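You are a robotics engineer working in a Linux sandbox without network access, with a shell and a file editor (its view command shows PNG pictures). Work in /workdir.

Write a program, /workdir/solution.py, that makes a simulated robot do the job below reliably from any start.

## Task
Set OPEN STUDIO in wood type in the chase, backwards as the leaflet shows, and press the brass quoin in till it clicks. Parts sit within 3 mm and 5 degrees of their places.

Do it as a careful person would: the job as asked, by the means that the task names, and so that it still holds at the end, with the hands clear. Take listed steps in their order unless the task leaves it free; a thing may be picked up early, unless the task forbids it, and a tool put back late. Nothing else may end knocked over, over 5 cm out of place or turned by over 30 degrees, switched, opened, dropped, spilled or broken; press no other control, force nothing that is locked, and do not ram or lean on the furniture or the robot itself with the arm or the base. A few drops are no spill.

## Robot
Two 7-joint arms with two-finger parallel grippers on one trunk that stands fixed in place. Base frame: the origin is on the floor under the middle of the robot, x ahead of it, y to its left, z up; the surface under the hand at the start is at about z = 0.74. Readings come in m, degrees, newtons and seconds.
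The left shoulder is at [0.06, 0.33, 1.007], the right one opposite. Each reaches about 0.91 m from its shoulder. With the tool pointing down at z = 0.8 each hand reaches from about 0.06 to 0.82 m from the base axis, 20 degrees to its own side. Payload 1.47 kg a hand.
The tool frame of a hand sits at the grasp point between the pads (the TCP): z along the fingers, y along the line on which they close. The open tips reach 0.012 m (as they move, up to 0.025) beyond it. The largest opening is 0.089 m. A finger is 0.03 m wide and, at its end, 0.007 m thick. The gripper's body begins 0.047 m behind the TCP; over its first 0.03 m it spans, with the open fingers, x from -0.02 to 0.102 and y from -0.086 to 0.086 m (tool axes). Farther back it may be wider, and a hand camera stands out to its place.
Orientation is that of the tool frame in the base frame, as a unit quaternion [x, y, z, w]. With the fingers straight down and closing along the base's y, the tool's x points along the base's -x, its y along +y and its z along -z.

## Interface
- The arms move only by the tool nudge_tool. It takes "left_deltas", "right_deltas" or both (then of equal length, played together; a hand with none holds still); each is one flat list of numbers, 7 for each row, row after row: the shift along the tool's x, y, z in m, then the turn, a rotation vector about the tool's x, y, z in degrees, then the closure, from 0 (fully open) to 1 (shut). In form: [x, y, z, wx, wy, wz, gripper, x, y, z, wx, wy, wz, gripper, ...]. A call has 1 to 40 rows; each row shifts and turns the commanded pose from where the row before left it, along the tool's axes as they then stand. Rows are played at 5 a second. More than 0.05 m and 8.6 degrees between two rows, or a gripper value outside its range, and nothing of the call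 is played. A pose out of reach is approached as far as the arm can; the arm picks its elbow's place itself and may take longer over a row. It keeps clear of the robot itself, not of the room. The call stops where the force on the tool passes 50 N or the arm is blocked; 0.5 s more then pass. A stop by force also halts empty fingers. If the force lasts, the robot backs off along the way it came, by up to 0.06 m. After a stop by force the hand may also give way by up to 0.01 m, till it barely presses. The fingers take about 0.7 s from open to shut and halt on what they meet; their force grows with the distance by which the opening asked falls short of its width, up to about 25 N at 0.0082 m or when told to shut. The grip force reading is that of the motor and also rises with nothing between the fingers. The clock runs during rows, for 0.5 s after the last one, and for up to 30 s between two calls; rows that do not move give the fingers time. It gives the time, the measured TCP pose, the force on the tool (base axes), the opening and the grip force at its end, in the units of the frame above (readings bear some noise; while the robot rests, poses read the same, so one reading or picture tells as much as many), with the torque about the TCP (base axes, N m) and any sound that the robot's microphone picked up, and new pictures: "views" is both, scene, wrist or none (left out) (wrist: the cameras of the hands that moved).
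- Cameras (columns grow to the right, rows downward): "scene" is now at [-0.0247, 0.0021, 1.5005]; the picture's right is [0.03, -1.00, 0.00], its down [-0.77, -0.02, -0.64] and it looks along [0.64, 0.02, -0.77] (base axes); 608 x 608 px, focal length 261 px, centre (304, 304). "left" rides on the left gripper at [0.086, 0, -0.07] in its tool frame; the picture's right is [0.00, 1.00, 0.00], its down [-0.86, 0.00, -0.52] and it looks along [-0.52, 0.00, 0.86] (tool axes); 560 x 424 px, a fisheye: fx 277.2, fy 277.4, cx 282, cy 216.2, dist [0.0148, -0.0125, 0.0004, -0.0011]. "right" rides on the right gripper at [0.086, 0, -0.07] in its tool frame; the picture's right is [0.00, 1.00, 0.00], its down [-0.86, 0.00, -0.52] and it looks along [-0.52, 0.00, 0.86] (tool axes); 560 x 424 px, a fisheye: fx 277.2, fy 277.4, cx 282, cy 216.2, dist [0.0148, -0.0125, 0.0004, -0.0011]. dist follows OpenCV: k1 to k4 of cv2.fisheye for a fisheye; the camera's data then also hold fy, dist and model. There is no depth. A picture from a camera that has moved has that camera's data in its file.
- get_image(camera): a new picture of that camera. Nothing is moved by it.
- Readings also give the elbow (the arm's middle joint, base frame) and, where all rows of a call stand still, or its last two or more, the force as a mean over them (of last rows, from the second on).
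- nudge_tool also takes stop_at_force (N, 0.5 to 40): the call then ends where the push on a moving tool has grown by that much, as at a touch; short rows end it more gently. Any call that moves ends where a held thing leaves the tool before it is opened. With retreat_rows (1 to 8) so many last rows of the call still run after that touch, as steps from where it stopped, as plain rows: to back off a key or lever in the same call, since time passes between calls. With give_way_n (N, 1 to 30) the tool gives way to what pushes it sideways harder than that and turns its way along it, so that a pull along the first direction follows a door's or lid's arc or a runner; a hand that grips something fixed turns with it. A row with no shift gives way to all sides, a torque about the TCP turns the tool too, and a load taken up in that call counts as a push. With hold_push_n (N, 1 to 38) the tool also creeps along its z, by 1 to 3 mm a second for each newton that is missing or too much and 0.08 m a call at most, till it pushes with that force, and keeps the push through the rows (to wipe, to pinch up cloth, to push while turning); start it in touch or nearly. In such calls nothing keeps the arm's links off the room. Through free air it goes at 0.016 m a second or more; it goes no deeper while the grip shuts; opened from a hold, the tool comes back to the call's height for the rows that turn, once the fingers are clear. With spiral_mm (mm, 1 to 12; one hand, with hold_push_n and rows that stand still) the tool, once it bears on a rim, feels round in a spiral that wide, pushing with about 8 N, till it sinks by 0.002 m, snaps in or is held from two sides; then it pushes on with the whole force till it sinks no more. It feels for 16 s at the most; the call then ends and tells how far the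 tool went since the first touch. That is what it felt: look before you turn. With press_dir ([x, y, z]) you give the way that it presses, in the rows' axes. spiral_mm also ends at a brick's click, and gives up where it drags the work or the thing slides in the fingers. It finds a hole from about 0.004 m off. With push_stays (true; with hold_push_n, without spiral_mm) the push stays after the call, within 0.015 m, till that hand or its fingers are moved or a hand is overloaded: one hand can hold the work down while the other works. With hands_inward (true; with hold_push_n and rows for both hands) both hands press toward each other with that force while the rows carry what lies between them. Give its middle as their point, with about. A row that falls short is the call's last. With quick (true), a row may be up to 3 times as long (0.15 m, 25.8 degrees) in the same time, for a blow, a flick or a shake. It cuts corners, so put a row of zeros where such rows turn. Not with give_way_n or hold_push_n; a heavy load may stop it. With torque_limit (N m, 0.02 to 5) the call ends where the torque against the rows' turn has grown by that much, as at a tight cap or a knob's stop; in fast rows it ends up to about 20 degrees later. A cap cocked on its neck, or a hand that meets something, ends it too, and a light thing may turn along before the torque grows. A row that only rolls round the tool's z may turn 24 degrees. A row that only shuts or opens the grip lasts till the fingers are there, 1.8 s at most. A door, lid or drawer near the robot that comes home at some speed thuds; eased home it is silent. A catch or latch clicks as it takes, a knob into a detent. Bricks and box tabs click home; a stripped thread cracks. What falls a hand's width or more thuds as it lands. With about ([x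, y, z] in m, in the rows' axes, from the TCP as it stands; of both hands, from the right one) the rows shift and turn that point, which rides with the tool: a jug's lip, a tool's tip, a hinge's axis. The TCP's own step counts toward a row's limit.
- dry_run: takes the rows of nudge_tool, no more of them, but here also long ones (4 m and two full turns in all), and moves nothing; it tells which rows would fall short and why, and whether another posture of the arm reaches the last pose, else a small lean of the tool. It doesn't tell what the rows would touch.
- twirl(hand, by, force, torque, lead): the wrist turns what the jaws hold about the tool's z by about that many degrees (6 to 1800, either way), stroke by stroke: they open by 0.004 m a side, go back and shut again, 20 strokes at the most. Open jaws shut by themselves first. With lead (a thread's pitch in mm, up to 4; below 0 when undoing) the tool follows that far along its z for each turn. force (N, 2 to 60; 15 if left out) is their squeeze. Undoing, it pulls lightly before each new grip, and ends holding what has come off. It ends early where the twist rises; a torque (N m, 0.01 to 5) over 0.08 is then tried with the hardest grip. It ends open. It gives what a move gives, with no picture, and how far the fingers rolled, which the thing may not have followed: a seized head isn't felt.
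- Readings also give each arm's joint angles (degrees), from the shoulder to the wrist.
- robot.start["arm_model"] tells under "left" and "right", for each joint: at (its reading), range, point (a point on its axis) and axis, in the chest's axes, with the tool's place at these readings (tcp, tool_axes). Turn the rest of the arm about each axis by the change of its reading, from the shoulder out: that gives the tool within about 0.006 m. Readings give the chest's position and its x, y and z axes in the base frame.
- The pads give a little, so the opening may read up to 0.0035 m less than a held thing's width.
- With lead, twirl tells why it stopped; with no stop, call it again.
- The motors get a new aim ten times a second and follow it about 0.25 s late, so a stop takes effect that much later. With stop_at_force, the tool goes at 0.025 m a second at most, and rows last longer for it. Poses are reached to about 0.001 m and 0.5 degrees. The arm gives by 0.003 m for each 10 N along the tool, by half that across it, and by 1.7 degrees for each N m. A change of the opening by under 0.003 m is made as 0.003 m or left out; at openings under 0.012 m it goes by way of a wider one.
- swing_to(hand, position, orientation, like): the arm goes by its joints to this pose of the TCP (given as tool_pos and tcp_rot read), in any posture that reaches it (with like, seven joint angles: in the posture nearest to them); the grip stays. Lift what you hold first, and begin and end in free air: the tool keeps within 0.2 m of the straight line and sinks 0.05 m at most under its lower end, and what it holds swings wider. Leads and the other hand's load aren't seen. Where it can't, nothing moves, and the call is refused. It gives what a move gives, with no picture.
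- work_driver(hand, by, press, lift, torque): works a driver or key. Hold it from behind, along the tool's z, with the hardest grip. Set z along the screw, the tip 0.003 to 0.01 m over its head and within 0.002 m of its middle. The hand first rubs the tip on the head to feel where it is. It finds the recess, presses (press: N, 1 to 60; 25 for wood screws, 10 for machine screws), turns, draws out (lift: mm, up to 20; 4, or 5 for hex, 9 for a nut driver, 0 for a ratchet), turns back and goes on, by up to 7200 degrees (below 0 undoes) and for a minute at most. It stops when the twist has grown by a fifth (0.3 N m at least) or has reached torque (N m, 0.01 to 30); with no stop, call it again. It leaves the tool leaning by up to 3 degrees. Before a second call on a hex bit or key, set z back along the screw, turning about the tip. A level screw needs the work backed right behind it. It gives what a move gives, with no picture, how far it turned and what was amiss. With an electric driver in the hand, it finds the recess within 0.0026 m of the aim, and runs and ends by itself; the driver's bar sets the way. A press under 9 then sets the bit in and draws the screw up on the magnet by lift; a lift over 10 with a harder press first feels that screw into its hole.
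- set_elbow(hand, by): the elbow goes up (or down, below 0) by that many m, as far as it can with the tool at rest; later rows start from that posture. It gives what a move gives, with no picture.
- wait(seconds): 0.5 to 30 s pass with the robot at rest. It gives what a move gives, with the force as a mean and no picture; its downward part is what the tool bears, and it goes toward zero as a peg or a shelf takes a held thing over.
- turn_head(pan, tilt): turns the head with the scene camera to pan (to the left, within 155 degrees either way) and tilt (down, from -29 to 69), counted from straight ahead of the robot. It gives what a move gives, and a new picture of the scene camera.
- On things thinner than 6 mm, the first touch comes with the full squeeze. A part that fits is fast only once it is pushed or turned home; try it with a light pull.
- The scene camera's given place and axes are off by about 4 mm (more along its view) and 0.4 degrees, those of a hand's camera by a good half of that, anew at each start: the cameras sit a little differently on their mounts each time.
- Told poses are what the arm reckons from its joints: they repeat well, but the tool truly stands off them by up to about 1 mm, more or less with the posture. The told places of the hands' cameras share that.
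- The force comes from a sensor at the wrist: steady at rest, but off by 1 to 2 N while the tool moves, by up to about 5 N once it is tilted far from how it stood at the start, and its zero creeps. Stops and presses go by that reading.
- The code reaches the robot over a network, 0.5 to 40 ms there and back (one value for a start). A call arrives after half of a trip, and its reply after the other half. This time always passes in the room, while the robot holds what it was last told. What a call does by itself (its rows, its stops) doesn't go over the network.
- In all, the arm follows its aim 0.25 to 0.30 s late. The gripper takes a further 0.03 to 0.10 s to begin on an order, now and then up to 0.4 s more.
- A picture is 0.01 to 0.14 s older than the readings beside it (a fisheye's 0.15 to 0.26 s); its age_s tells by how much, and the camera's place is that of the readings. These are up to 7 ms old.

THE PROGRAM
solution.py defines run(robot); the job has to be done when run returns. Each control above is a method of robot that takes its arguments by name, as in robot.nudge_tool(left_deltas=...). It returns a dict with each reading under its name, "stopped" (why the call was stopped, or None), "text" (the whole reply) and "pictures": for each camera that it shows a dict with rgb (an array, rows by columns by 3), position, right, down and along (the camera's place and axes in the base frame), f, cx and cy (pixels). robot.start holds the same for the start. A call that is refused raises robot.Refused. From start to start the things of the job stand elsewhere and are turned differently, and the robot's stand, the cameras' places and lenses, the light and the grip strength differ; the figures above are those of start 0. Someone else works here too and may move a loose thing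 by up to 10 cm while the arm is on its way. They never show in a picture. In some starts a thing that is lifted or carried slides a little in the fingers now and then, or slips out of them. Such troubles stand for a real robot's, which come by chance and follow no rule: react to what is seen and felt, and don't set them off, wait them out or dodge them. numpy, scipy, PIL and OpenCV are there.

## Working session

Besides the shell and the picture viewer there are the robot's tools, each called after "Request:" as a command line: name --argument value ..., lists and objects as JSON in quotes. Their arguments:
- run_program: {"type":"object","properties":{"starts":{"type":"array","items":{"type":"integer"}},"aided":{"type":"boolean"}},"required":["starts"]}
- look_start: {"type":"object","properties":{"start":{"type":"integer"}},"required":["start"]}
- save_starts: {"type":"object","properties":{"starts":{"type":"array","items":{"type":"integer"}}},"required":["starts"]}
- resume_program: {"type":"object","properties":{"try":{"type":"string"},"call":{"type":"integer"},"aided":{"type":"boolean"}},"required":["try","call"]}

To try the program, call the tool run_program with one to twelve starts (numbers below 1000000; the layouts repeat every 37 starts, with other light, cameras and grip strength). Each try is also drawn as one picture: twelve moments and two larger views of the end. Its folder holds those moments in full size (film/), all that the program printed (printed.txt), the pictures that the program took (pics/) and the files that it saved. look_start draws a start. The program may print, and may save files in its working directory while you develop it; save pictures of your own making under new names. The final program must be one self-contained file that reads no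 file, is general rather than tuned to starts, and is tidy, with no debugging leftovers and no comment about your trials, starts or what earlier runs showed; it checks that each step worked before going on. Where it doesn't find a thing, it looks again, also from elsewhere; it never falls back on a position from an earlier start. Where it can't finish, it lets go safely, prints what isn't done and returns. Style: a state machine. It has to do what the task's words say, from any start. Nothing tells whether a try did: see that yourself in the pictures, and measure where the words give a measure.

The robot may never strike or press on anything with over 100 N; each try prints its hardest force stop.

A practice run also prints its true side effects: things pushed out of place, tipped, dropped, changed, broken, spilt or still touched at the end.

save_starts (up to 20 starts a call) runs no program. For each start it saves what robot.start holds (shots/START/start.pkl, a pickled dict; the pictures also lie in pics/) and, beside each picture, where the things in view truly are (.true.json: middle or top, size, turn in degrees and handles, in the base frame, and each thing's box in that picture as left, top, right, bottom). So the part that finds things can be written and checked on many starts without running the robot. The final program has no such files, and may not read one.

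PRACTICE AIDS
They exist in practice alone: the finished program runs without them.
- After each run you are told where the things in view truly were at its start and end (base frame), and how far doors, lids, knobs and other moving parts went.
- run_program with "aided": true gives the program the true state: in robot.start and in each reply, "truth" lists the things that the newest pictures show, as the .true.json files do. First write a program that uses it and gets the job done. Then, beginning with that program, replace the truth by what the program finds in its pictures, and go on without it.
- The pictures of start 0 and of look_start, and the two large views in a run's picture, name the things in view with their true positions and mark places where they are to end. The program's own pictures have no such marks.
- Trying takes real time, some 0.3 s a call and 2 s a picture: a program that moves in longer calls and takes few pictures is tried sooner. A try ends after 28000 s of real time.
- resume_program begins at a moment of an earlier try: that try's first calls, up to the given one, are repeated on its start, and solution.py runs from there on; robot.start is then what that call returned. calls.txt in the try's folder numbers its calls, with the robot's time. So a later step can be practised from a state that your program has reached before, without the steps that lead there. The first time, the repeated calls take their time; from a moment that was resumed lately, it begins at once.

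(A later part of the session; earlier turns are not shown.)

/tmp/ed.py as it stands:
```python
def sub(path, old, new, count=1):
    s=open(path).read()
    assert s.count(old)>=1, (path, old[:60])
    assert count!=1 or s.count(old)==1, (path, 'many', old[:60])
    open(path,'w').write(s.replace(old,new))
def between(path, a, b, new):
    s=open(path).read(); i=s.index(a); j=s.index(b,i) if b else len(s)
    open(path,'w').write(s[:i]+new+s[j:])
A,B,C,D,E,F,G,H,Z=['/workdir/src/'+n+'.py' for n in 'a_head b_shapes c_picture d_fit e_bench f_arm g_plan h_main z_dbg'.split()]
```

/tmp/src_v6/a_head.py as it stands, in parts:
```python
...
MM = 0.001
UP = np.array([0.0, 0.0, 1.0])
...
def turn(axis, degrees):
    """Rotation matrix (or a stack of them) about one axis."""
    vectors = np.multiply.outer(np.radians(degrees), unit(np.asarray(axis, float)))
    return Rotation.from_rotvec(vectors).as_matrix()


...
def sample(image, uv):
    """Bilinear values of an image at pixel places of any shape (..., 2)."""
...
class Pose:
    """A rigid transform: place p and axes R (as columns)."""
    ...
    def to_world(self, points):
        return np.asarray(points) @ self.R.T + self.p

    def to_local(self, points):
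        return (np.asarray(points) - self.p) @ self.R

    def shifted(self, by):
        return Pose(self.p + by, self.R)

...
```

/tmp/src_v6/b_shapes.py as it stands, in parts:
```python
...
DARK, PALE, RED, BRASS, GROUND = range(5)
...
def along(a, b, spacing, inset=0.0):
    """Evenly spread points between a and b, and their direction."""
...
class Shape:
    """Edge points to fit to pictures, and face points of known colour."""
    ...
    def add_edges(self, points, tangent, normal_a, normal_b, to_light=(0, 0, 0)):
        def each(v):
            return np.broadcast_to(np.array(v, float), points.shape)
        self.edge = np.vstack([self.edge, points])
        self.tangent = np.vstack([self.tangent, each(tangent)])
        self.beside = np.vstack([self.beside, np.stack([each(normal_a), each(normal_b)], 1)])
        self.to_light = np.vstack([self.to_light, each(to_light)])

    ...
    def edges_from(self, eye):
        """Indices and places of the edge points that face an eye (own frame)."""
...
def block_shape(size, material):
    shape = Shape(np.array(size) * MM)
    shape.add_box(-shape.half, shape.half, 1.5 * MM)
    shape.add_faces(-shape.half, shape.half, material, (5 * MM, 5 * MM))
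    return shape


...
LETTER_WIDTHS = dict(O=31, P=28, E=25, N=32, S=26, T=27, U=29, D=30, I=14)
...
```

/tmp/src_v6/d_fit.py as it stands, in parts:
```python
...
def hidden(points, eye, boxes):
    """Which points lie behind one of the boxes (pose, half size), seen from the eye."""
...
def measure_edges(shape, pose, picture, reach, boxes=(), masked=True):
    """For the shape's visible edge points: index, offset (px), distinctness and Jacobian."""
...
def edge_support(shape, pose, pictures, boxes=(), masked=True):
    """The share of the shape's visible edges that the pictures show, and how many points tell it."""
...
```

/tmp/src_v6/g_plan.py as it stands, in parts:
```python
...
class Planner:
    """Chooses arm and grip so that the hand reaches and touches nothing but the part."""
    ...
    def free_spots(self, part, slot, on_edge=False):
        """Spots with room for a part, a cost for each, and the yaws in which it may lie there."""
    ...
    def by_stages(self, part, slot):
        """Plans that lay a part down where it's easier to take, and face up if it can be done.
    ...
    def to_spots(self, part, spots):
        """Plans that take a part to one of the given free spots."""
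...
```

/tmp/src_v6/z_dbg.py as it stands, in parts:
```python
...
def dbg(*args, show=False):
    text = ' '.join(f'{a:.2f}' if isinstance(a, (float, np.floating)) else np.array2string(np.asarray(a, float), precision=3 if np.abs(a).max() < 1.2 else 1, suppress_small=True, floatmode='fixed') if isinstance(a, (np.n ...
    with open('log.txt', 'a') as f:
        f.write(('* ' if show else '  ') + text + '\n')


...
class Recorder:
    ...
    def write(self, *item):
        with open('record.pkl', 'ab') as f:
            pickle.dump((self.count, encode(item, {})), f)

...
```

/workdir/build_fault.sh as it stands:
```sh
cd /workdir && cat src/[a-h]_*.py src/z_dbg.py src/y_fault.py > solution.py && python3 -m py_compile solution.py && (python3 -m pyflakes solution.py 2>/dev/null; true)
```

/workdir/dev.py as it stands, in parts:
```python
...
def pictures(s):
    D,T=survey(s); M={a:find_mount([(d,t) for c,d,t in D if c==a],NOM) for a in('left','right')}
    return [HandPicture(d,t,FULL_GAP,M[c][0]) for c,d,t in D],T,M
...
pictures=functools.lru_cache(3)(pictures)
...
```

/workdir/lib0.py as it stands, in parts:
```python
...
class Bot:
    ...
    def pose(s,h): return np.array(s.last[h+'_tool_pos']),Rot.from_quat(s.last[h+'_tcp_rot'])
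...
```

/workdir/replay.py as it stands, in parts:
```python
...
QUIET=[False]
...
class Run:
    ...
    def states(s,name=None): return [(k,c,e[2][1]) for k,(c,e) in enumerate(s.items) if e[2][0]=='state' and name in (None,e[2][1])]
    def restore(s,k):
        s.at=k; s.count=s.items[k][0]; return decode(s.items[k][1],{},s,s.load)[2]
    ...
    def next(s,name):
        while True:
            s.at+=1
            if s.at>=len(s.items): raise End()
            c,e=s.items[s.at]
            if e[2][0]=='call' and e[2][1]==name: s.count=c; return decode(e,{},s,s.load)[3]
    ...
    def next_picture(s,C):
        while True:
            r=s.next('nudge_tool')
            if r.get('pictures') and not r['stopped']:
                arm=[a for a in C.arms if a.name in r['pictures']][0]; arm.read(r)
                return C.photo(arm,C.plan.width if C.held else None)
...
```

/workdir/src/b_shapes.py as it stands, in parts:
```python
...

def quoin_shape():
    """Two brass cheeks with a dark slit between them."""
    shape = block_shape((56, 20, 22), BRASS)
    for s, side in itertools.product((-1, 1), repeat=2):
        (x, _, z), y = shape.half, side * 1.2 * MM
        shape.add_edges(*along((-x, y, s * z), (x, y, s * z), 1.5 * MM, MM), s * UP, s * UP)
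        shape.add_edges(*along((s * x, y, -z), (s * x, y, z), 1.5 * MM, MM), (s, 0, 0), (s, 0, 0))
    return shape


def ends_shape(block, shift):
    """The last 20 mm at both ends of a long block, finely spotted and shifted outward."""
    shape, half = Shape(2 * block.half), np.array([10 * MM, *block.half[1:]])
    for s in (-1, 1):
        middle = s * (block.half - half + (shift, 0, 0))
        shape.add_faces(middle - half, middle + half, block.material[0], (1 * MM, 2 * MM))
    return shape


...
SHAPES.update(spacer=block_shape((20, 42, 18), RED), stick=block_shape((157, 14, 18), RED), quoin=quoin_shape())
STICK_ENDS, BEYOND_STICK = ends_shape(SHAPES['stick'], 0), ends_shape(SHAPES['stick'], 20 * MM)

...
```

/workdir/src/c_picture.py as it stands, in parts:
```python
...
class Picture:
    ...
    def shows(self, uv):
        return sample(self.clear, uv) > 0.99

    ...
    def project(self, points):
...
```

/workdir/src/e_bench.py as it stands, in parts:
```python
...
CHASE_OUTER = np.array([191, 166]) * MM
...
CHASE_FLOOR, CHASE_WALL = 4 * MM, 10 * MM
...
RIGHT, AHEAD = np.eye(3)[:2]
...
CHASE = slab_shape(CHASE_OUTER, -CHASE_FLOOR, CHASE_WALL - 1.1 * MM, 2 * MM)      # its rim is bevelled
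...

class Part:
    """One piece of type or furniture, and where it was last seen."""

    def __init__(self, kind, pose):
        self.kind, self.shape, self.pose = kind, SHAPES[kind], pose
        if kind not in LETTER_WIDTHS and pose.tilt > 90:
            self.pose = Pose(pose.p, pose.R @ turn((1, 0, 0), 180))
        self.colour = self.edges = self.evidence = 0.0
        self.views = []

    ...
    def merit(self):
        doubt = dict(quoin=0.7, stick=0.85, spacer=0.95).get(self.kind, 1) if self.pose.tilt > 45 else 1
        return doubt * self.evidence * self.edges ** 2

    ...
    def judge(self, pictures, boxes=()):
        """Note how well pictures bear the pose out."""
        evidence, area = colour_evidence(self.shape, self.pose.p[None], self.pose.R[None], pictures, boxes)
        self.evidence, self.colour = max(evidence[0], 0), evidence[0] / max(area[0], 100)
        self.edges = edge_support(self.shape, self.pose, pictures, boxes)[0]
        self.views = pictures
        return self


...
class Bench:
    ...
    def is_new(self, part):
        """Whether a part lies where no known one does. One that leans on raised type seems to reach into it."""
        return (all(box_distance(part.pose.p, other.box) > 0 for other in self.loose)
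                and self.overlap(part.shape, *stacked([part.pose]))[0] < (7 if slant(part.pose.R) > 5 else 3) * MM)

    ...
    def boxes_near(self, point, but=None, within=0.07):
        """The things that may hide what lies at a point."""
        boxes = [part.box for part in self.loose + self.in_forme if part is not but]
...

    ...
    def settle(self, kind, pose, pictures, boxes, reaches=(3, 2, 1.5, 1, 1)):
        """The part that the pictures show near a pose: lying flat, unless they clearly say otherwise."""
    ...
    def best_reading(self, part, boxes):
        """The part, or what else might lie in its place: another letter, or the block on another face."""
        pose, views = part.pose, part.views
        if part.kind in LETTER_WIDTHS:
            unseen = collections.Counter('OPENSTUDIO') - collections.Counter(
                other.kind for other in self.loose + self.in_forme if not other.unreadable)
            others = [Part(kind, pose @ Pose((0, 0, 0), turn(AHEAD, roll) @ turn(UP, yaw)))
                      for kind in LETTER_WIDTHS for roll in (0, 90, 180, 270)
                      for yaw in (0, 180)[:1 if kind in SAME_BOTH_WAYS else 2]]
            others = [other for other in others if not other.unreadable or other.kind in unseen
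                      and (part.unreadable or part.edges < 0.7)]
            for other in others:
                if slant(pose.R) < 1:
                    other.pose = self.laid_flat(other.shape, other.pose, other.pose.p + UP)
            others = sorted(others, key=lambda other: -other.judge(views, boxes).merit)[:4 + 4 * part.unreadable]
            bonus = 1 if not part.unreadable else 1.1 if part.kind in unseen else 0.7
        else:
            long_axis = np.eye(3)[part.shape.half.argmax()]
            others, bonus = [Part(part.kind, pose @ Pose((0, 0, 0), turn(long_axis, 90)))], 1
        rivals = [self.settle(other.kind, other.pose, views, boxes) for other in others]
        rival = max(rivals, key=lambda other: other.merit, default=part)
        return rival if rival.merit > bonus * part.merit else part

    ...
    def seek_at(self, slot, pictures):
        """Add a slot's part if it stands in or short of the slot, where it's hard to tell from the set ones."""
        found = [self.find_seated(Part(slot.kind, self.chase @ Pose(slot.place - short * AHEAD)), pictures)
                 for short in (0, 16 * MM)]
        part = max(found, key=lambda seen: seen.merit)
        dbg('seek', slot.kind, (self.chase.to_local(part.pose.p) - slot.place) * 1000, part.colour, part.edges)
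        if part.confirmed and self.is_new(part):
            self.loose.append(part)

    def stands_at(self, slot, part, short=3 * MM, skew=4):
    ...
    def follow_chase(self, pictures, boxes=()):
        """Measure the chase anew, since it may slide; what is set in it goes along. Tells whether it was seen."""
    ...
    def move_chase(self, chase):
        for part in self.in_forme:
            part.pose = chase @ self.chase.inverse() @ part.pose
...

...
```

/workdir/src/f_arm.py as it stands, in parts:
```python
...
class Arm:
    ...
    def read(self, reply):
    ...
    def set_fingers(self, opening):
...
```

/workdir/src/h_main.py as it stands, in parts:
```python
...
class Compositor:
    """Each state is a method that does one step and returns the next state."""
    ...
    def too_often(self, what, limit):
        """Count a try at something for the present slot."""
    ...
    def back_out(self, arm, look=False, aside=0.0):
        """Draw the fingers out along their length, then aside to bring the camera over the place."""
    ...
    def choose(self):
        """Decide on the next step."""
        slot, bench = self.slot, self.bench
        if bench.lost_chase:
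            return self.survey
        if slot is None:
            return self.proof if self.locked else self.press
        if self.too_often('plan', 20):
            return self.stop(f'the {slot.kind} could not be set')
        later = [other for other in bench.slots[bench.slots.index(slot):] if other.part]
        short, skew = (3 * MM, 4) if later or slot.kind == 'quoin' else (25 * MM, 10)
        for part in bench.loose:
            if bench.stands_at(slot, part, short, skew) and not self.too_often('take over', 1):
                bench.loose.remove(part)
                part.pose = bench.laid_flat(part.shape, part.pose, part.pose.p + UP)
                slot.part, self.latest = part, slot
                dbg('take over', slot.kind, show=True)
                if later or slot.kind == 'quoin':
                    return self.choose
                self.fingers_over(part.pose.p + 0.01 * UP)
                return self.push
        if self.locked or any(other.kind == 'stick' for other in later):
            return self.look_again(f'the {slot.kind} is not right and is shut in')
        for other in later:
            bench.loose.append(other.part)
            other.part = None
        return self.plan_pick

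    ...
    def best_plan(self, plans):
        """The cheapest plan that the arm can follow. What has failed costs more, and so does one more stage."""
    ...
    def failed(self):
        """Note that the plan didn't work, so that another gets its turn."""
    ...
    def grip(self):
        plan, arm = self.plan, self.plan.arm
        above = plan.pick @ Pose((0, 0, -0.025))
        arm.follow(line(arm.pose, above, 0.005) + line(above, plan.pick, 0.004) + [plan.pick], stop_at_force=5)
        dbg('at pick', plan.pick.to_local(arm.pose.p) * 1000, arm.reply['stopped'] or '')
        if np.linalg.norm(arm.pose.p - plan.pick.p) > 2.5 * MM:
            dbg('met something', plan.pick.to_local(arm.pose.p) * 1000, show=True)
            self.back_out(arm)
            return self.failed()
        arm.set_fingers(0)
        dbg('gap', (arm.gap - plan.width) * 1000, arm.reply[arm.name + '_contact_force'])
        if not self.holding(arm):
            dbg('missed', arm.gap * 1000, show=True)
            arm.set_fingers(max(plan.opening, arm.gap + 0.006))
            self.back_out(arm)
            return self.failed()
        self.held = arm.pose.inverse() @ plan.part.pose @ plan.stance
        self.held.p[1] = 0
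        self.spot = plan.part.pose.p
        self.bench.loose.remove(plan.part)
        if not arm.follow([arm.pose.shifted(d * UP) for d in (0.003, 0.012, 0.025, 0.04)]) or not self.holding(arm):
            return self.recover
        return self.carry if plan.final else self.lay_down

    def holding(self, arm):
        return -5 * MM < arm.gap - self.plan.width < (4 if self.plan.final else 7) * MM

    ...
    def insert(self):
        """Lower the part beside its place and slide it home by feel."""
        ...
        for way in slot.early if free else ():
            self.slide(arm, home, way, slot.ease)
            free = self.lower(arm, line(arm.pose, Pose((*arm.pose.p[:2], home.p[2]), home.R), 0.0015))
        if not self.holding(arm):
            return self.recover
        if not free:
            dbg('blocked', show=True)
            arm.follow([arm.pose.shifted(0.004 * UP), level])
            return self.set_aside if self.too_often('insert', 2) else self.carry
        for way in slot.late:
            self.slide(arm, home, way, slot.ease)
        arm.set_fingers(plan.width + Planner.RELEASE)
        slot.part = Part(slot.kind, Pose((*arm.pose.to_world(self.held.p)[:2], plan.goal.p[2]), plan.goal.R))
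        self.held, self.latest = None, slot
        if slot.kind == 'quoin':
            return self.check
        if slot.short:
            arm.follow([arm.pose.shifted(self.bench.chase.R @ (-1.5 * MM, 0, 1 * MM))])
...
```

View /tmp/o.png

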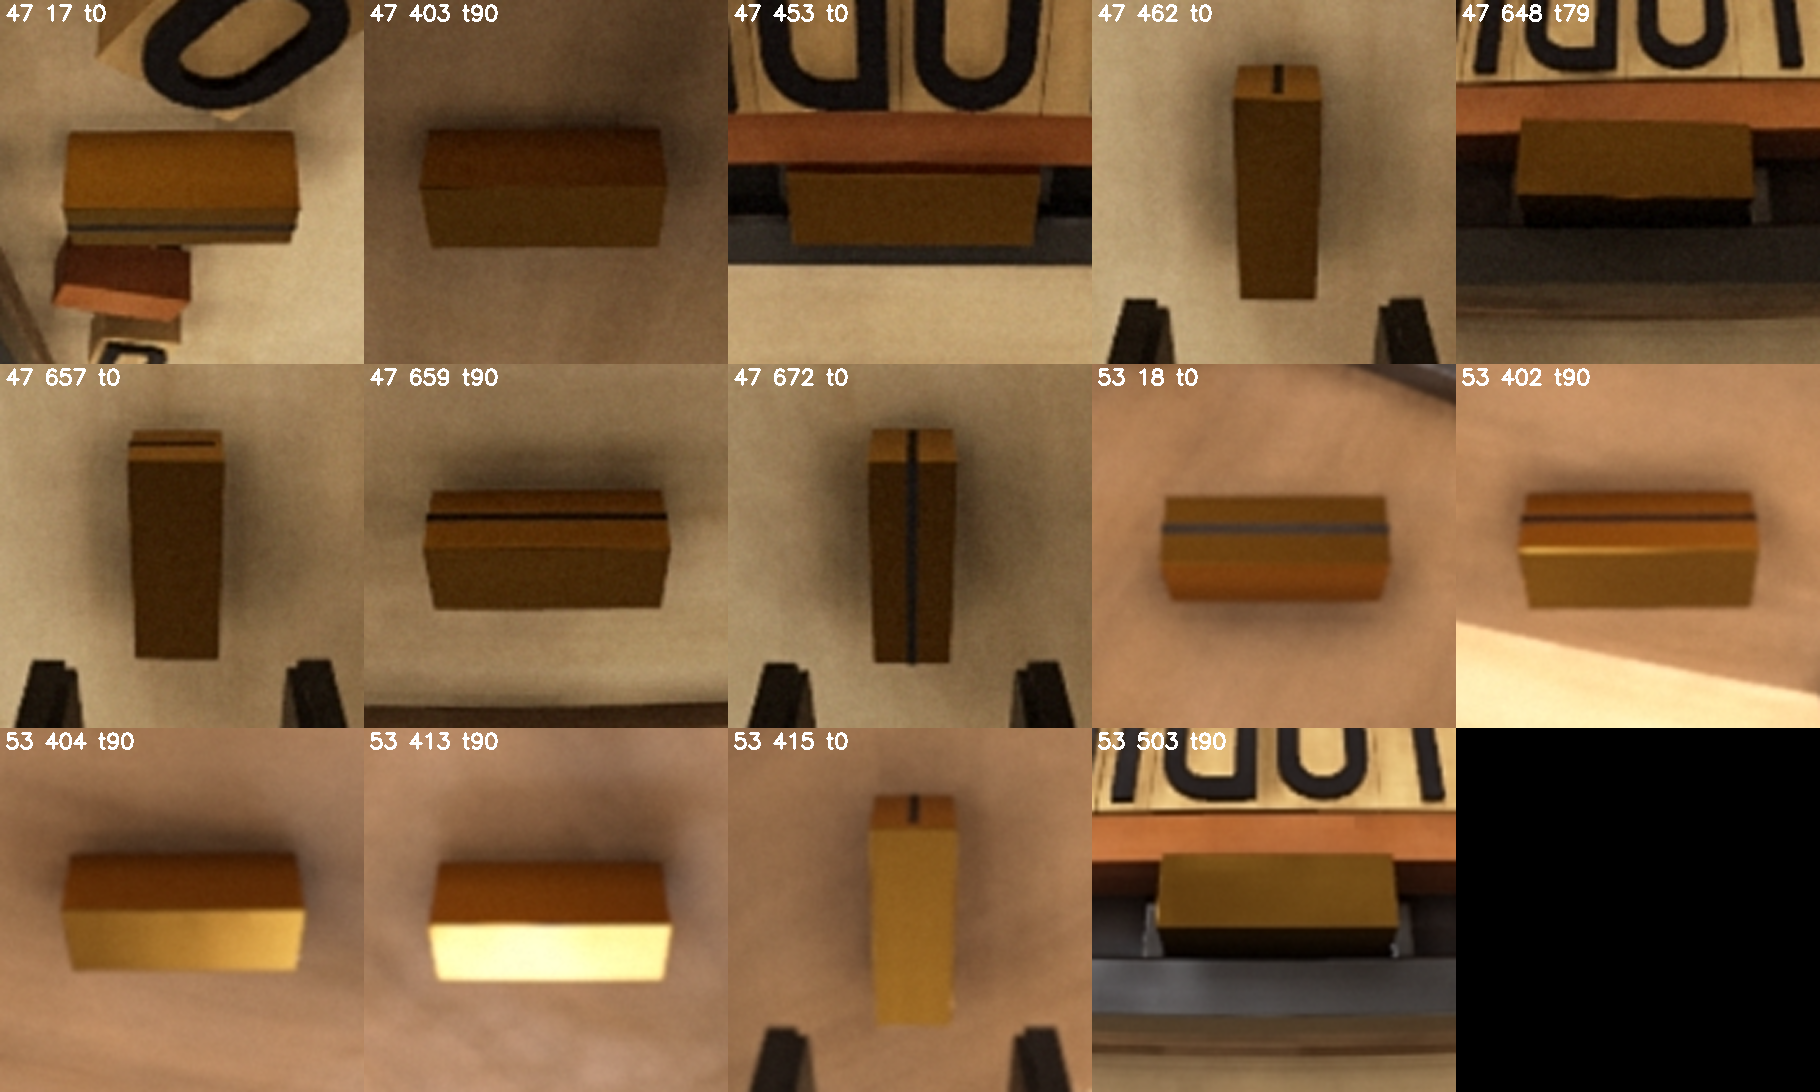

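```bash
cd /workdir; cat > /tmp/e5.py <<'EOF'
import sys; sys.path.insert(0,'/tmp')
from ed import *
between(B,'def quoin_shape():','def ends_shape','''def slit_shape(aside):
    """The quoin's dark slit, or its rim so far aside: along its top and down its ends, but not on its underside."""
    shape, (x, z) = Shape((56 * MM, 0, 22 * MM)), (28 * MM, 11 * MM)
    shape.add_edges(*along((-x, aside, z), (x, aside, z), 1.5 * MM, MM), UP, UP)
    for s in (-1, 1):
        shape.add_edges(*along((s * x, aside, 2 * MM - z), (s * x, aside, z), 1.5 * MM, MM), (s, 0, 0), (s, 0, 0))
    return shape


def quoin_shape():
    shape = block_shape((56, 20, 22), BRASS)
    for rim in (slit_shape(-1.2 * MM), slit_shape(1.2 * MM)):
        shape.add_edges(rim.edge, rim.tangent, rim.beside[:, 0], rim.beside[:, 1])
    return shape


''')
sub(B,'''STICK_ENDS, BEYOND_STICK =''','''SLIT = slit_shape(0)
STICK_ENDS, BEYOND_STICK =''')
sub(E,'''class Part:
''','''def slit_evidence(pose, pictures, boxes):
    """How clearly pictures show a quoin's slit, grey in the brass, where a pose has it (1), or show none there (-1)."""
    total = 0.0
    for picture in pictures:
        points = pose.to_world(SLIT.edges_from(pose.to_local(picture.camera.p))[1])
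        uv = picture.project(points[:, None] + np.outer(np.arange(-5, 5.1, 0.5) * MM, pose.R[:, 1]))
        yellow = sample(picture.smooth, uv) @ (1, 0, -1)
        contrast = 1 - yellow[:, 6:15].min(1) / np.maximum(np.minimum(yellow[:, :3].mean(1), yellow[:, -3:].mean(1)), 8)
        sharpness = np.clip(np.linalg.norm(uv[:, -1] - uv[:, 0], axis=1) / 10 - 0.4, 0, 1)
        weight = sharpness * picture.shows(uv).all(1) * ~hidden(points, picture.camera.p, boxes)
        total += weight @ np.clip(contrast / 0.15 - 1, -1, 1)
    return np.tanh(total / 20)


class Part:
''')
sub(E,"if kind not in LETTER_WIDTHS and pose.tilt > 90:","if kind in ('spacer', 'stick') and pose.tilt > 90:")
sub(E,"dict(quoin=0.7, stick=0.85, spacer=0.95)","dict(quoin=0.85, stick=0.85, spacer=0.95)")
sub(E,'''        self.edges = edge_support(self.shape, self.pose, pictures, boxes)[0]
''','''        self.edges = edge_support(self.shape, self.pose, pictures, boxes)[0]
        if self.kind == 'quoin':
            self.evidence *= 1 + 0.7 * slit_evidence(self.pose, pictures, boxes)
''')
sub(E,'''            long_axis = np.eye(3)[part.shape.half.argmax()]
            others, bonus = [Part(part.kind, pose @ Pose((0, 0, 0), turn(long_axis, 90)))], 1
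''','''            long_axis = np.eye(3)[part.shape.half.argmax()]
            rolls, bonus = ((90, 180, 270), 1.2) if part.kind == 'quoin' else ((90,), 1)
            others = [Part(part.kind, pose @ Pose((0, 0, 0), turn(long_axis, roll))) for roll in rolls]
''')
sub(E,'''        if part.confirmed and self.is_new(part):
            self.loose.append(part)
''','''        if part.confirmed and self.is_new(part):
            self.loose.append(self.best_reading(part, self.boxes_near(part.pose.p)))
''')
sub(H,"(4 if self.plan.final else 7) * MM","(1.6 if self.plan.final else 7) * MM")
sub(H,'''            arm.set_fingers(max(plan.opening, arm.gap + 0.006))
            self.back_out(arm)
            return self.failed()
''','''            self.spot = plan.part.pose.p
            arm.set_fingers(max(plan.opening, arm.gap + 0.006))
            self.back_out(arm)
            self.failed()
            return self.look_around
''')
sub(H,'''            return self.set_aside if self.too_often('insert', 2) else self.carry
''','''            self.bench.doubtful = self.too_often('insert', 2)
            return self.set_aside if self.bench.doubtful else self.carry
''')
import re
for p in (E,H):
    s=open(p).read(); open(p,'w').write(s.replace('lost_chase','doubtful'))
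sub(E,"        self.doubtful = False\n","        self.doubtful = False       # whether the chase may not be where it's thought to be\n")
EOF
python3 /tmp/e5.py; cat > /tmp/q1.py <<'EOF'
import sys; sys.path.insert(0,'/workdir')
from replay import *
QUIET[0]=True
def desc(p,b):
    return '%3.0f/%-4s e%.2f s%+.2f m%4.0f'%(p.pose.tilt, '' if not 45<p.pose.tilt<135 else '%.0f'%np.degrees(np.arctan2(*p.pose.R[1::-1,2])),p.edges,slit_evidence(p.pose,p.views,b.boxes_near(p.pose.p)),p.merit)
for a in sys.argv[1:]:
    n=a.split(':')[0]; R=Run(n); want=a.split(':')[1] if ':' in a else None
    for k,c,nm in R.states('approach'):
        if want and str(c) not in want.split(','): continue
        if "'quoin'" not in str(R.items[k][1])[-200000:]: pass
        if not want and c<R.states('approach')[-1][1]: continue
        C=R.restore(k); b=C.bench; part=C.plan.part
        if part.kind!='quoin': continue
        pic=R.next_picture(C); b.loose.remove(part); boxes=b.boxes_near(part.pose.p)
        for nm,views in (('close',[pic]),('prior',part.views)):
            if not views: continue
            res=[b.settle('quoin',part.pose@Pose((0,0,0),turn(RIGHT,r)),views,boxes) for r in (0,90,180,270)]
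            best=max(res,key=lambda p:p.merit)
            print(n[4:],c,nm,len(views),' | '.join(('*' if p is best else ' ')+desc(p,b) for p in res),flush=True)
EOF
python3 /tmp/q1.py 019_start47:17,403,430,453,462,648,657,659,672 019_start53:18,402,404,413,415,503
```

```text
start47 17 close 1 *  0/     e0.82 s+0.52 m1005 |   87/-88  e0.60 s-0.95 m  62 |  180/     e0.90 s+0.00 m 749 |   93/92   e0.83 s+0.00 m 359
start47 17 prior 3 *  0/     e0.82 s+1.00 m 904 |   90/-88  e0.51 s-0.15 m 171 |  180/     e0.87 s+0.00 m 504 |   90/91   e0.47 s-0.28 m 134
start47 403 close 1   90/-80  e0.62 s-0.87 m 203 |    0/     e0.46 s-0.84 m 132 | * 90/100  e0.82 s+0.00 m 895 |  176/     e0.81 s+0.00 m 526
start47 403 prior 4   90/-80  e0.69 s-0.42 m 260 |    0/     e0.41 s-1.00 m  50 | * 90/100  e0.70 s-0.05 m 371 |  180/     e0.55 s-0.59 m 146
start47 430 close 1    0/     e0.63 s-0.79 m 172 |   90/-80  e0.46 s-0.09 m 174 | *180/     e0.86 s+0.54 m 852 |   90/100  e0.46 s-0.09 m 174
start47 430 prior 4    0/     e0.50 s-1.00 m  77 |   90/-80  e0.41 s-0.98 m  43 | *180/     e0.64 s+0.97 m 593 |   90/99   e0.41 s-0.97 m  44
start47 453 close 1    0/     e0.59 s-0.94 m 128 |   90/-0   e0.69 s+0.00 m 420 | *180/     e0.95 s+0.00 m 813 |   90/180  e0.69 s+0.00 m 420
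start47 453 prior 4    0/     e0.53 s-1.00 m  62 |   90/-0   e0.52 s-0.30 m 163 | *180/     e0.79 s+0.81 m 602 |   90/180  e0.48 s+0.38 m 215
start47 462 close 1    0/     e0.66 s-0.83 m 210 |   90/-0   e0.50 s-0.10 m 236 | *180/     e0.91 s+0.54 m1116 |   90/-180 e0.51 s-0.10 m 237
start47 462 prior 1    0/     e0.61 s-0.94 m 201 |   90/1    e0.52 s-0.70 m 185 | *180/     e0.83 s+0.00 m 914 |   96/-180 e0.78 s+0.00 m 499
start47 648 close 1   81/178  e0.66 s+0.61 m 282 |    0/     e0.54 s-0.95 m  70 |   99/-3   e0.85 s+0.00 m 289 | *180/     e0.80 s+0.00 m 386
start47 648 prior 4   79/-179 e0.53 s+0.85 m 204 |    0/     e0.36 s-1.00 m  25 |   90/1    e0.34 s-0.27 m  43 | *180/     e0.51 s+0.82 m 226
start47 657 close 1    0/     e0.37 s-0.98 m  47 |   90/-1   e0.89 s+0.02 m 829 |  180/     e0.48 s-0.51 m 141 | * 90/179  e0.90 s+0.03 m 840
start47 657 prior 1    3/     e0.66 s-0.87 m 159 |   90/-1   e0.62 s-0.84 m 211 |  177/     e0.92 s+0.00 m 670 | * 90/179  e0.84 s+0.00 m 929
start47 659 close 1 * 90/179  e0.92 s+0.87 m1815 |  175/     e0.89 s+0.00 m 641 |   90/-1   e0.89 s+0.00 m1066 |    5/     e0.66 s-0.89 m 156
start47 659 prior 1 * 90/179  e0.90 s+0.03 m 839 |  173/     e0.69 s-0.51 m 140 |   90/-1   e0.89 s+0.02 m 829 |    7/     e0.51 s-0.98 m  45
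start47 672 close 1 *  0/     e0.93 s+0.98 m1625 |   90/-20  e0.49 s-0.10 m 152 |  180/     e0.92 s+0.54 m1073 |   90/160  e0.49 s-0.10 m 152
start47 672 prior 4 *  0/     e0.81 s+1.00 m1407 |   90/-19  e0.42 s-0.63 m  81 |  180/     e0.80 s+0.83 m1057 |   93/160  e0.51 s-0.61 m  80
start53 18 close 1 *  0/     e0.78 s+0.94 m1133 |   90/-63  e0.53 s+0.00 m 333 |  180/     e0.75 s+0.00 m 608 |   90/117  e0.46 s-0.45 m 147
start53 18 prior 4 *  0/     e0.73 s+1.00 m 742 |   90/-63  e0.54 s-0.32 m 130 |  180/     e0.71 s+0.62 m 502 |   90/117  e0.48 s-0.52 m  98
start53 402 close 1 * 90/20   e0.81 s+0.87 m1429 |  180/     e0.69 s+0.00 m 610 |   90/-161 e0.79 s+0.00 m 769 |    0/     e0.49 s-0.83 m 150
start53 402 prior 4 * 90/20   e0.75 s-0.19 m 455 |  180/     e0.56 s-0.54 m 180 |   90/-160 e0.63 s-0.86 m 148 |    0/     e0.41 s-1.00 m  54
start53 404 close 1   90/-159 e0.62 s-0.87 m 210 |  177/     e0.93 s+0.00 m 711 | * 90/21   e0.88 s+0.00 m1061 |    3/     e0.59 s-0.87 m 133
start53 404 prior 4   90/-160 e0.64 s-0.74 m 209 |  180/     e0.50 s-0.53 m 143 | * 90/20   e0.74 s+0.80 m 899 |    0/     e0.36 s-1.00 m  42
start53 413 close 1   90/-120 e0.54 s-0.87 m  80 | *180/     e0.90 s+0.00 m 587 |   90/60   e0.76 s+0.00 m 397 |    0/     e0.63 s-0.81 m 145
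start53 413 prior 1   90/-120 e0.68 s+0.00 m 538 | *180/     e0.78 s+0.00 m 630 |   90/60   e0.54 s-0.24 m 278 |    0/     e0.54 s-0.95 m 121
start53 415 close 1    0/     e0.56 s-0.83 m 141 |   90/-120 e0.45 s-0.10 m 168 | *180/     e0.81 s+0.54 m 820 |   90/60   e0.46 s-0.10 m 178
start53 415 prior 2    0/     e0.56 s-0.99 m  99 |   88/-120 e0.59 s-0.90 m  65 | *180/     e0.81 s+0.00 m 569 |   94/61   e0.57 s-0.08 m 168
start53 503 close 1   82/180  e0.67 s-0.38 m 174 |    0/     e0.59 s-0.94 m  91 |   90/-0   e0.57 s+0.00 m 269 | *180/     e0.94 s+0.00 m 582
start53 503 prior 1   90/180  e0.85 s+0.00 m 746 |    0/     e0.56 s-0.94 m 125 |   90/-0   e0.85 s+0.00 m 746 | *180/     e0.95 s+0.00 m 889
```

```bash
cd /workdir; python3 /tmp/q1.py 012_start1 012_start10 012_start11 012_start13 012_start15 013_start16 013_start17 013_start18 013_start19 014_start9 015_start42 015_start43 015_start49 015_start56 016_start79 016_start86 016_start93 018_start39 018_start44 2>&1 | awk '{print}' | python3 -c "
import sys,re
for l in sys.stdin:
    m=re.findall(r'(\*?) *(\d+)/\S* +e(\S+) s(\S+) m *(\d+)',l)
    if not m: print(l[:200]); continue
    ms=[int(x[4]) for x in m]; print(' '.join(l.split()[:3]),'s',m[0][3],'ratio %.2f'%(max(ms[1:])/max(ms[0],1)),end=' | ')
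"; cat > /tmp/c1.py <<'EOF'
import sys; sys.path.insert(0,'/workdir')
from replay import *
QUIET[0]=True
def agree(b,chase,pictures,boxes):
    ring=CHASE.edge[CHASE.edge[:,2]>CHASE_WALL-1.2*MM][::2]
    out=np.sign(ring)*(np.abs(np.abs(ring[:,:2])-CHASE_OUTER/2)<1e-4).astype(float)@np.eye(3)[:2] if 0 else None
    out=np.zeros_like(ring); out[:,:2]=np.sign(ring[:,:2])*(np.abs(ring[:,:2])>CHASE_OUTER/2-1e-4)
    good=seen=0; res=[]
    for pts,want in ((ring-8*MM*out,0),(ring+12*MM*out-12*MM*UP,1)):
        pts=chase.to_world(pts); g=s=0
        for pic in pictures:
            uv=pic.project(pts); ok=pic.shows(uv)&~hidden(pts,pic.camera.p,boxes+[(chase@Pose((0,0,0.003)),np.append(CHASE_OUTER/2,0.005))])
            g+=np.sum(ok&((sample(pic.warmth,uv)>-0.17)==want)); s+=ok.sum()
        res.append(g/max(s,1))
    return res
rng=np.random.default_rng(0)
for n in sys.argv[1:]:
    R=Run(n); good=[]; bad=[]
    for k,c,nm in (R.states('carry')+R.states('check'))[::3]:
        C=R.restore(k); b=C.bench
        try: pic=R.next_picture(C)
        except End: continue
        boxes=[p.box for p in b.in_forme+b.loose]
        if C.held: boxes.append((pic.tool@C.held,C.plan.part.shape.half))
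        if not b.follow_chase([pic],boxes): continue
        true=b.chase; good.append(agree(b,true,[pic],boxes))
        for _ in range(4):
            b.move_chase(true.shifted(turn(UP,rng.uniform(0,360))@(rng.uniform(0.012,0.035),0,0)))
            bx=[p.box for p in b.in_forme+b.loose]+boxes[len(b.in_forme+b.loose):]
            if b.follow_chase([pic],bx) and np.linalg.norm(b.chase.p-true.p)>0.004: bad.append(agree(b,b.chase,[pic],bx))
    print(n,'good min',np.min(good,0),len(good),'bad',len(bad),np.round(bad,2).tolist()[:8],flush=True)
EOF
echo; python3 /tmp/c1.py 015_start12 015_start42 015_start56 016_start79 018_start44 018_start50
```

```text
start1 305 close s +0.98 ratio 0.66 | start1 305 prior s +1.00 ratio 0.86 | start10 285 close s +0.98 ratio 0.68 | start10 285 prior s +1.00 ratio 0.48 | start11 295 close s +0.98 ratio 0.64 | start11 295 prior s +1.00 ratio 0.70 | start13 290 close s +0.98 ratio 0.65 | start13 290 prior s +1.00 ratio 0.72 | start15 314 close s +0.97 ratio 0.35 | start15 314 prior s +0.98 ratio 0.65 | start16 297 close s +0.98 ratio 0.66 | start16 297 prior s +1.00 ratio 0.70 | start17 298 close s +0.98 ratio 0.67 | start17 298 prior s +0.98 ratio 0.66 | start18 344 close s +0.98 ratio 0.65 | start18 344 prior s +0.99 ratio 0.60 | start19 705 close s +0.98 ratio 0.66 | start19 705 prior s +0.98 ratio 0.65 | start9 340 close s +0.98 ratio 0.66 | start9 340 prior s +0.95 ratio 0.50 | start42 365 close s +0.98 ratio 0.66 | start42 365 prior s +0.95 ratio 0.49 | start43 291 close s +0.98 ratio 0.66 | start43 291 prior s +1.00 ratio 0.75 | start49 327 close s +0.98 ratio 0.68 | start49 327 prior s +0.99 ratio 0.56 | start56 298 close s +0.98 ratio 0.66 | start56 298 prior s +1.00 ratio 0.70 | start79 381 close s +0.98 ratio 0.66 | start79 381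 prior s +0.95 ratio 0.51 | start86 339 close s +0.98 ratio 0.64 | start86 339 prior s +0.99 ratio 0.62 | start93 332 close s +0.98 ratio 0.64 | start93 332 prior s +1.00 ratio 0.74 | start39 421 close s +0.98 ratio 0.65 | start39 421 prior s +1.00 ratio 0.67 | start44 401 close s +0.98 ratio 0.66 | start44 401 prior s +1.00 ratio 0.84 | 
015_start12 good min [0.92 0.78] 12 bad 16 [[0.98, 0.85], [0.72, 0.7], [0.97, 0.81], [0.97, 0.81], [0.98, 0.81], [0.63, 0.65], [0.65, 0.67], [0.53, 0.91]]
015_start42 good min [0.95 0.61] 12 bad 19 [[0.66, 0.84], [0.7, 0.7], [1.0, 0.54], [1.0, 0.33], [0.78, 0.77], [1.0, 0.33], [0.9, 0.76], [0.52, 0.94]]
015_start56 good min [0.96 0.86] 12 bad 19 [[0.65, 0.83], [0.68, 0.71], [0.68, 0.71], [0.68, 0.71], [0.74, 0.37], [0.67, 0.36], [0.86, 0.75], [0.85, 0.74]]
016_start79 good min [0.86 0.83] 12 bad 13 [[0.69, 0.31], [0.7, 0.7], [0.55, 0.98], [0.72, 0.79], [0.51, 0.6], [0.85, 0.62], [0.86, 0.73], [0.74, 0.68]]
018_start44 good min [0.76 0.59] 14 bad 14 [[0.98, 1.0], [0.99, 1.0], [0.92, 0.82], [1.0, 1.0], [0.57, 0.75], [0.71, 0.09], [0.59, 1.0], [0.74, 0.68]]
018_start50 good min [0.75 0.48] 14 bad 17 [[0.92, 0.4], [0.91, 0.65], [0.53, 0.37], [0.41, 0.39], [0.41, 1.0], [0.5, 0.55], [0.84, 0.7], [0.58, 0.33]]
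```

```bash
cd /workdir; python3 - <<'EOF'
s=open('/tmp/c1.py').read()
a=s.index('def agree'); b=s.index('rng=')
s=s[:a]+'''def agree(b,chase,pictures,boxes):
    m=measure_edges(CHASE,chase,pictures[0],1.2*MM,boxes); i=m[0]; v=m[2]*np.exp(-(m[1]/1.3)**2)
    e=CHASE.edge[i]; ax=np.abs(CHASE.tangent[i]).argmax(1); res=[]
    for k in (0,1):
        for s in (-1,1):
            sel=(ax==1-k)&(e[:,k]*s>0)
            if sel.sum()>25: res.append(v[sel].mean())
    return [min(res),v.mean()]
'''+s[b:]
s=s.replace("np.min(good,0)","np.sort(np.array(good)[:,0])[:3],np.min(good,0)").replace("np.round(bad,2).tolist()[:8]","np.sort(np.array(bad)[:,0])")
open('/tmp/c2.py','w').write(s)
EOF
python3 /tmp/c2.py 015_start12 015_start42 015_start56 016_start79 018_start44 018_start50
```

```text
015_start12 good min [0.52 0.63 0.63] [0.52 0.75] 12 bad 16 [0.03 0.03 0.04 0.04 0.04 0.05 0.05 0.05 0.08 0.45 0.52 0.62 0.64 0.69 0.69 0.69]
015_start42 good min [0.78 0.8  0.82] [0.78 0.84] 12 bad 19 [0.01 0.01 0.01 0.02 0.02 0.02 0.04 0.09 0.1  0.16 0.25 0.34 0.48 0.49 0.51 0.57 0.6  0.63 0.75]
015_start56 good min [0.44 0.64 0.69] [0.44 0.71] 12 bad 19 [0.02 0.02 0.02 0.04 0.04 0.04 0.04 0.04 0.04 0.04 0.06 0.09 0.12 0.12 0.19 0.33 0.44 0.58 0.65]
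016_start79 good min [0.07 0.17 0.24] [0.07 0.6 ] 12 bad 13 [0.02 0.02 0.02 0.02 0.02 0.03 0.03 0.03 0.09 0.1  0.41 0.55 0.68]
018_start44 good min [0.62 0.72 0.72] [0.62 0.69] 14 bad 14 [0.02 0.03 0.03 0.04 0.05 0.1  0.11 0.34 0.35 0.47 0.55 0.55 0.56 0.88]
018_start50 good min [0.22 0.24 0.37] [0.22 0.62] 14 bad 17 [0.02 0.02 0.02 0.02 0.02 0.03 0.03 0.04 0.05 0.1  0.24 0.3  0.35 0.37 0.7  0.77 0.78]
```

```bash
cd /workdir; cp src/y_fault.py /tmp/y_fault_chase.py; cat > src/y_fault.py <<'EOF'


FAULT = dict(rng=None, todo=None, tries=0)
_postures, _plan_pick = Planner.postures, Compositor.plan_pick


def plan_pick(self):
    bench = self.bench
    if FAULT['rng'] is None:
        rng = FAULT['rng'] = np.random.default_rng(int(abs(self.robot.start['left_tool_pos'][0]) * 1e4) + SEED)
        FAULT['todo'] = ['quoin', 'stick', 'spacer', 'I'] + list(rng.choice(list('OPENSTUD'), 2, replace=False))
        FAULT['roll'] = rng.random() < 0.6
    rng = FAULT['rng']
    while FAULT['todo']:
        kind = FAULT['todo'].pop(0)
        parts = [part for part in bench.loose if part.kind == kind and part.pose.tilt < 50]
        if not parts:
            continue
        part, slot = parts[rng.integers(len(parts))], next(slot for slot in bench.slots if slot.kind == kind)
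        if kind == 'quoin' and FAULT['roll']:
            Planner.postures = staticmethod(lambda part, closing: [(turn(np.eye(3)[0], s * 90), 0) for s in (-1, 1)] if closing == 0 else [])
            self.plan = self.best_plan(self.planner.by_stages(part, slot))
        else:
            Planner.postures = staticmethod(lambda part, closing: [(np.eye(3), 0)] if closing < 2 and part.shape.half[closing] < 0.04 else [])
            spots, costs, yaws = self.planner.free_spots(part, slot, on_edge=True)
            spots = spots + bench.board.R[:, 1] * rng.uniform(-3, 1.5) * MM
            yaws = yaws + rng.uniform(-25, 25) * (0.15 if kind == 'stick' else 1) + 90 * (kind not in ('stick', 'quoin') and rng.random() < 0.7)
            self.plan = self.best_plan(self.planner.to_spots(part, (spots, costs, yaws)))
        Planner.postures = staticmethod(_postures)
        if self.plan:
            dbg('INJECT topple', kind, show=True)
            FAULT['forget'] = 1
            self.tries.clear()
            return self.approach
    if FAULT.pop('forget', 0):
        self.tries.clear()
        self.surveys = 0
        return self.survey
    return _plan_pick(self)


Compositor.plan_pick = plan_pick
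SEED = 2
EOF
sh build_fault.sh
```

```text
(no output)
```

Request:
run_program --starts '[47,53,37,54]'

```text
start 47: the program ran to its end; ended at 1058 s after 390 calls; force stops 0; side effects: none; picture: runs/020_start47/film.png
truly, at the start (base frame, m): wooden spacer middle [0.473, 0.345, 0.761], turned -101.0 degrees; letter o type middle [0.389, -0.176, 0.752], turned -36.0 degrees; letter p type middle [0.48, 0.163, 0.764], turned -30.0 degrees; letter e type middle [0.702, -0.104, 0.764], turned -55.0 degrees; letter n type middle [0.421, 0.133, 0.752], turned 175.0 degrees; wooden spacer middle [0.415, -0.044, 0.749], turned 71.0 degrees; furniture stick middle [0.616, 0.233, 0.761], turned 30.0 degrees; letter s type middle [0.427, 0.298, 0.752], turned 128.0 degrees; letter t type middle [0.691, 0.003, 0.764], turned -86.0 degrees; letter u type middle [0.658, -0.288, 0.764], turned -21.0 degrees; letter d type middle [0.413, 0.009, 0.752], turned -12.0 degrees; letter i type middle [0.492, -0.175, 0.764], turned -47.0 degrees; letter o type middle [0.717, 0.062, 0.764], turned -93.0 degrees; furniture stick middle [0.553, -0.377, 0.761], turned -17.0 degrees; spring quoin middle [0.397, -0.108, 0.751], turned 2.0 degrees; iron chase middle [0.54, -0.02, 0.759], turned -90.0 degrees
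truly, at the end (base frame, m): wooden spacer middle [0.586, -0.089, 0.765], turned 90.0 degrees; letter o type middle [0.586, -0.063, 0.768], turned 90.0 degrees; letter p type middle [0.586, -0.034, 0.768], turned -90.0 degrees; letter e type middle [0.586, -0.007, 0.768], turned -90.0 degrees; letter n type middle [0.586, 0.021, 0.768], turned -90.0 degrees; wooden spacer middle [0.586, 0.047, 0.765], turned 90.0 degrees; furniture stick middle [0.558, -0.02, 0.765], turned -90.0 degrees; letter s type middle [0.53, -0.086, 0.768], turned -90.0 degrees; letter t type middle [0.53, -0.06, 0.768], turned -90.0 degrees; letter u type middle [0.53, -0.032, 0.768], turned -90.0 degrees; letter d type middle [0.53, -0.002, 0.768], turned -90.0 degrees; letter i type middle [0.53, 0.02, 0.768], turned 90.0 degrees; letter o type middle [0.53, 0.043, 0.768], turned 90.0 degrees; furniture stick middle [0.502, -0.02, 0.765], turned 90.0 degrees; spring quoin middle [0.484, -0.02, 0.767], turned -90.0 degrees; watercolour block middle [0.48, -0.55, 0.748], turned -105.0 degrees
The forme is set and the quoin has clicked.

start 53: the program ran to its end; ended at 1299 s after 440 calls; force stops 0; side effects: none; picture: runs/020_start53/film.png
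truly, at the start (base frame, m): wooden spacer middle [0.596, 0.353, 0.761], turned -97.0 degrees; letter o type middle [0.605, -0.405, 0.764], turned 65.0 degrees; letter p type middle [0.447, 0.282, 0.752], turned 86.0 degrees; letter e type middle [0.746, -0.311, 0.764], turned -173.0 degrees; letter n type middle [0.452, 0.227, 0.752], turned -31.0 degrees; wooden spacer middle [0.439, -0.059, 0.749], turned 70.0 degrees; furniture stick middle [0.69, 0.3, 0.761], turned 113.0 degrees; letter s type middle [0.744, 0.158, 0.764], turned -171.0 degrees; letter t type middle [0.765, -0.002, 0.764], turned 168.0 degrees; letter u type middle [0.439, -0.278, 0.752], turned -177.0 degrees; letter d type middle [0.567, 0.265, 0.764], turned 80.0 degrees; letter i type middle [0.753, -0.159, 0.764], turned 174.0 degrees; letter o type middle [0.714, 0.081, 0.764], turned -81.0 degrees; furniture stick middle [0.647, -0.215, 0.761], turned 48.0 degrees; spring quoin middle [0.624, 0.152, 0.763], turned -153.0 degrees; iron chase middle [0.59, -0.02, 0.759], turned -90.0 degrees
truly, at the end (base frame, m): wooden spacer middle [0.636, 0.048, 0.765], turned 90.0 degrees; letter o type middle [0.636, -0.063, 0.768], turned -90.0 degrees; letter p type middle [0.636, -0.034, 0.768], turned -90.0 degrees; letter e type middle [0.636, -0.007, 0.768], turned -90.0 degrees; letter n type middle [0.636, 0.021, 0.768], turned -90.0 degrees; wooden spacer middle [0.636, -0.089, 0.765], turned -90.0 degrees; furniture stick middle [0.608, -0.02, 0.765], turned -90.0 degrees; letter s type middle [0.58, -0.086, 0.768], turned 90.0 degrees; letter t type middle [0.58, -0.06, 0.768], turned -90.0 degrees; letter u type middle [0.58, -0.032, 0.768], turned -90.0 degrees; letter d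 type middle [0.58, -0.002, 0.768], turned -90.0 degrees; letter i type middle [0.58, 0.02, 0.768], turned -90.0 degrees; letter o type middle [0.58, 0.042, 0.768], turned -90.0 degrees; furniture stick middle [0.552, -0.021, 0.765], turned -90.0 degrees; spring quoin middle [0.534, -0.02, 0.767], turned 90.0 degrees; watercolour block middle [0.53, -0.55, 0.748], turned -105.0 degrees
The forme is set and the quoin has clicked.

start 37: the program ran to its end; ended at 1149 s after 418 calls; force stops 0; side effects: none; picture: runs/020_start37/film.png
truly, at the start (base frame, m): wooden spacer middle [0.476, 0.289, 0.749], turned 68.0 degrees; letter o type middle [0.473, -0.32, 0.752], turned -79.0 degrees; letter p type middle [0.746, 0.142, 0.764], turned -171.0 degrees; letter e type middle [0.68, -0.275, 0.764], turned 33.0 degrees; letter n type middle [0.457, 0.066, 0.752], turned 35.0 degrees; wooden spacer middle [0.711, -0.069, 0.761], turned -111.0 degrees; furniture stick middle [0.651, 0.272, 0.761], turned 177.0 degrees; letter s type middle [0.436, 0.197, 0.752], turned -126.0 degrees; letter t type middle [0.675, -0.328, 0.764], turned -88.0 degrees; letter u type middle [0.528, -0.18, 0.764], turned 70.0 degrees; letter d type middle [0.438, -0.063, 0.752], turned -15.0 degrees; letter i type middle [0.638, -0.122, 0.764], turned 130.0 degrees; letter o type middle [0.619, 0.371, 0.764], turned 63.0 degrees; furniture stick middle [0.774, -0.191, 0.761], turned 116.0 degrees; spring quoin middle [0.766, 0.027, 0.763], turned -107.0 degrees; iron chase middle [0.59, 0.03, 0.759], turned -90.0 degrees
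truly, at the end (base frame, m): wooden spacer middle [0.636, 0.098, 0.765], turned 90.0 degrees; letter o type middle [0.58, 0.092, 0.768], turned -90.0 degrees; letter p type middle [0.636, 0.016, 0.768], turned -90.0 degrees; letter e type middle [0.636, 0.042, 0.768], turned -90.0 degrees; letter n type middle [0.636, 0.071, 0.768], turned -90.0 degrees; wooden spacer middle [0.636, -0.039, 0.765], turned 90.0 degrees; furniture stick middle [0.608, 0.029, 0.765], turned 90.0 degrees; letter s type middle [0.58, -0.037, 0.768], turned 90.0 degrees; letter t type middle [0.58, -0.01, 0.768], turned -90.0 degrees; letter u type middle [0.58, 0.018, 0.768], turned -90.0 degrees; letter d type middle [0.58, 0.048, 0.768], turned -90.0 degrees; letter i type middle [0.58, 0.07, 0.768], turned 90.0 degrees; letter o type middle [0.636, -0.014, 0.768], turned -90.0 degrees; furniture stick middle [0.552, 0.029, 0.765], turned -90.0 degrees; spring quoin middle [0.534, 0.03, 0.767], turned 90.0 degrees; watercolour block middle [0.53, -0.5, 0.748], turned -105.0 degrees
The forme is set and the quoin has clicked.

start 54: the program ran to its end; ended at 1179 s after 410 calls; force stops 0; side effects: none; picture: runs/020_start54/film.png
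truly, at the start (base frame, m): wooden spacer middle [0.527, 0.099, 0.761], turned 136.0 degrees; letter o type middle [0.62, -0.459, 0.764], turned 12.0 degrees; letter p type middle [0.659, 0.314, 0.764], turned 11.0 degrees; letter e type middle [0.71, 0.004, 0.764], turned -88.0 degrees; letter n type middle [0.483, 0.301, 0.757], turned 154.0 degrees; wooden spacer middle [0.463, -0.229, 0.749], turned 53.0 degrees; furniture stick middle [0.69, 0.114, 0.761], turned -14.0 degrees; letter s type middle [0.791, 0.043, 0.764], turned 51.0 degrees; letter t type middle [0.548, -0.361, 0.764], turned -162.0 degrees; letter u type middle [0.713, -0.077, 0.764], turned -76.0 degrees; letter d type middle [0.557, 0.248, 0.764], turned -5.0 degrees; letter i type middle [0.478, -0.313, 0.752], turned -33.0 degrees; letter o type middle [0.628, 0.205, 0.764], turned 42.0 degrees; furniture stick middle [0.683, -0.349, 0.761], turned 76.0 degrees; spring quoin middle [0.763, 0.199, 0.763], turned -73.0 degrees; iron chase middle [0.59, -0.07, 0.759], turned -90.0 degrees
truly, at the end (base frame, m): wooden spacer middle [0.636, -0.139, 0.765], turned -90.0 degrees; letter o type middle [0.636, -0.113, 0.768], turned -90.0 degrees; letter p type middle [0.636, -0.084, 0.768], turned -90.0 degrees; letter e type middle [0.636, -0.057, 0.768], turned -90.0 degrees; letter n type middle [0.636, -0.029, 0.768], turned -90.0 degrees; wooden spacer middle [0.636, -0.002, 0.765], turned -90.0 degrees; furniture stick middle [0.552, -0.07, 0.765], turned 90.0 degrees; letter s type middle [0.58, -0.136, 0.768], turned -90.0 degrees; letter t type middle [0.58, -0.11, 0.768], turned -90.0 degrees; letter u type middle [0.58, -0.082, 0.768], turned -90.0 degrees; letter d type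 middle [0.58, -0.052, 0.768], turned -90.0 degrees; letter i type middle [0.58, -0.03, 0.768], turned 90.0 degrees; letter o type middle [0.58, -0.008, 0.768], turned 90.0 degrees; furniture stick middle [0.608, -0.07, 0.765], turned -90.0 degrees; spring quoin middle [0.534, -0.07, 0.767], turned -90.0 degrees; watercolour block middle [0.53, -0.6, 0.748], turned -105.0 degrees
The forme is set and the quoin has clicked.
```

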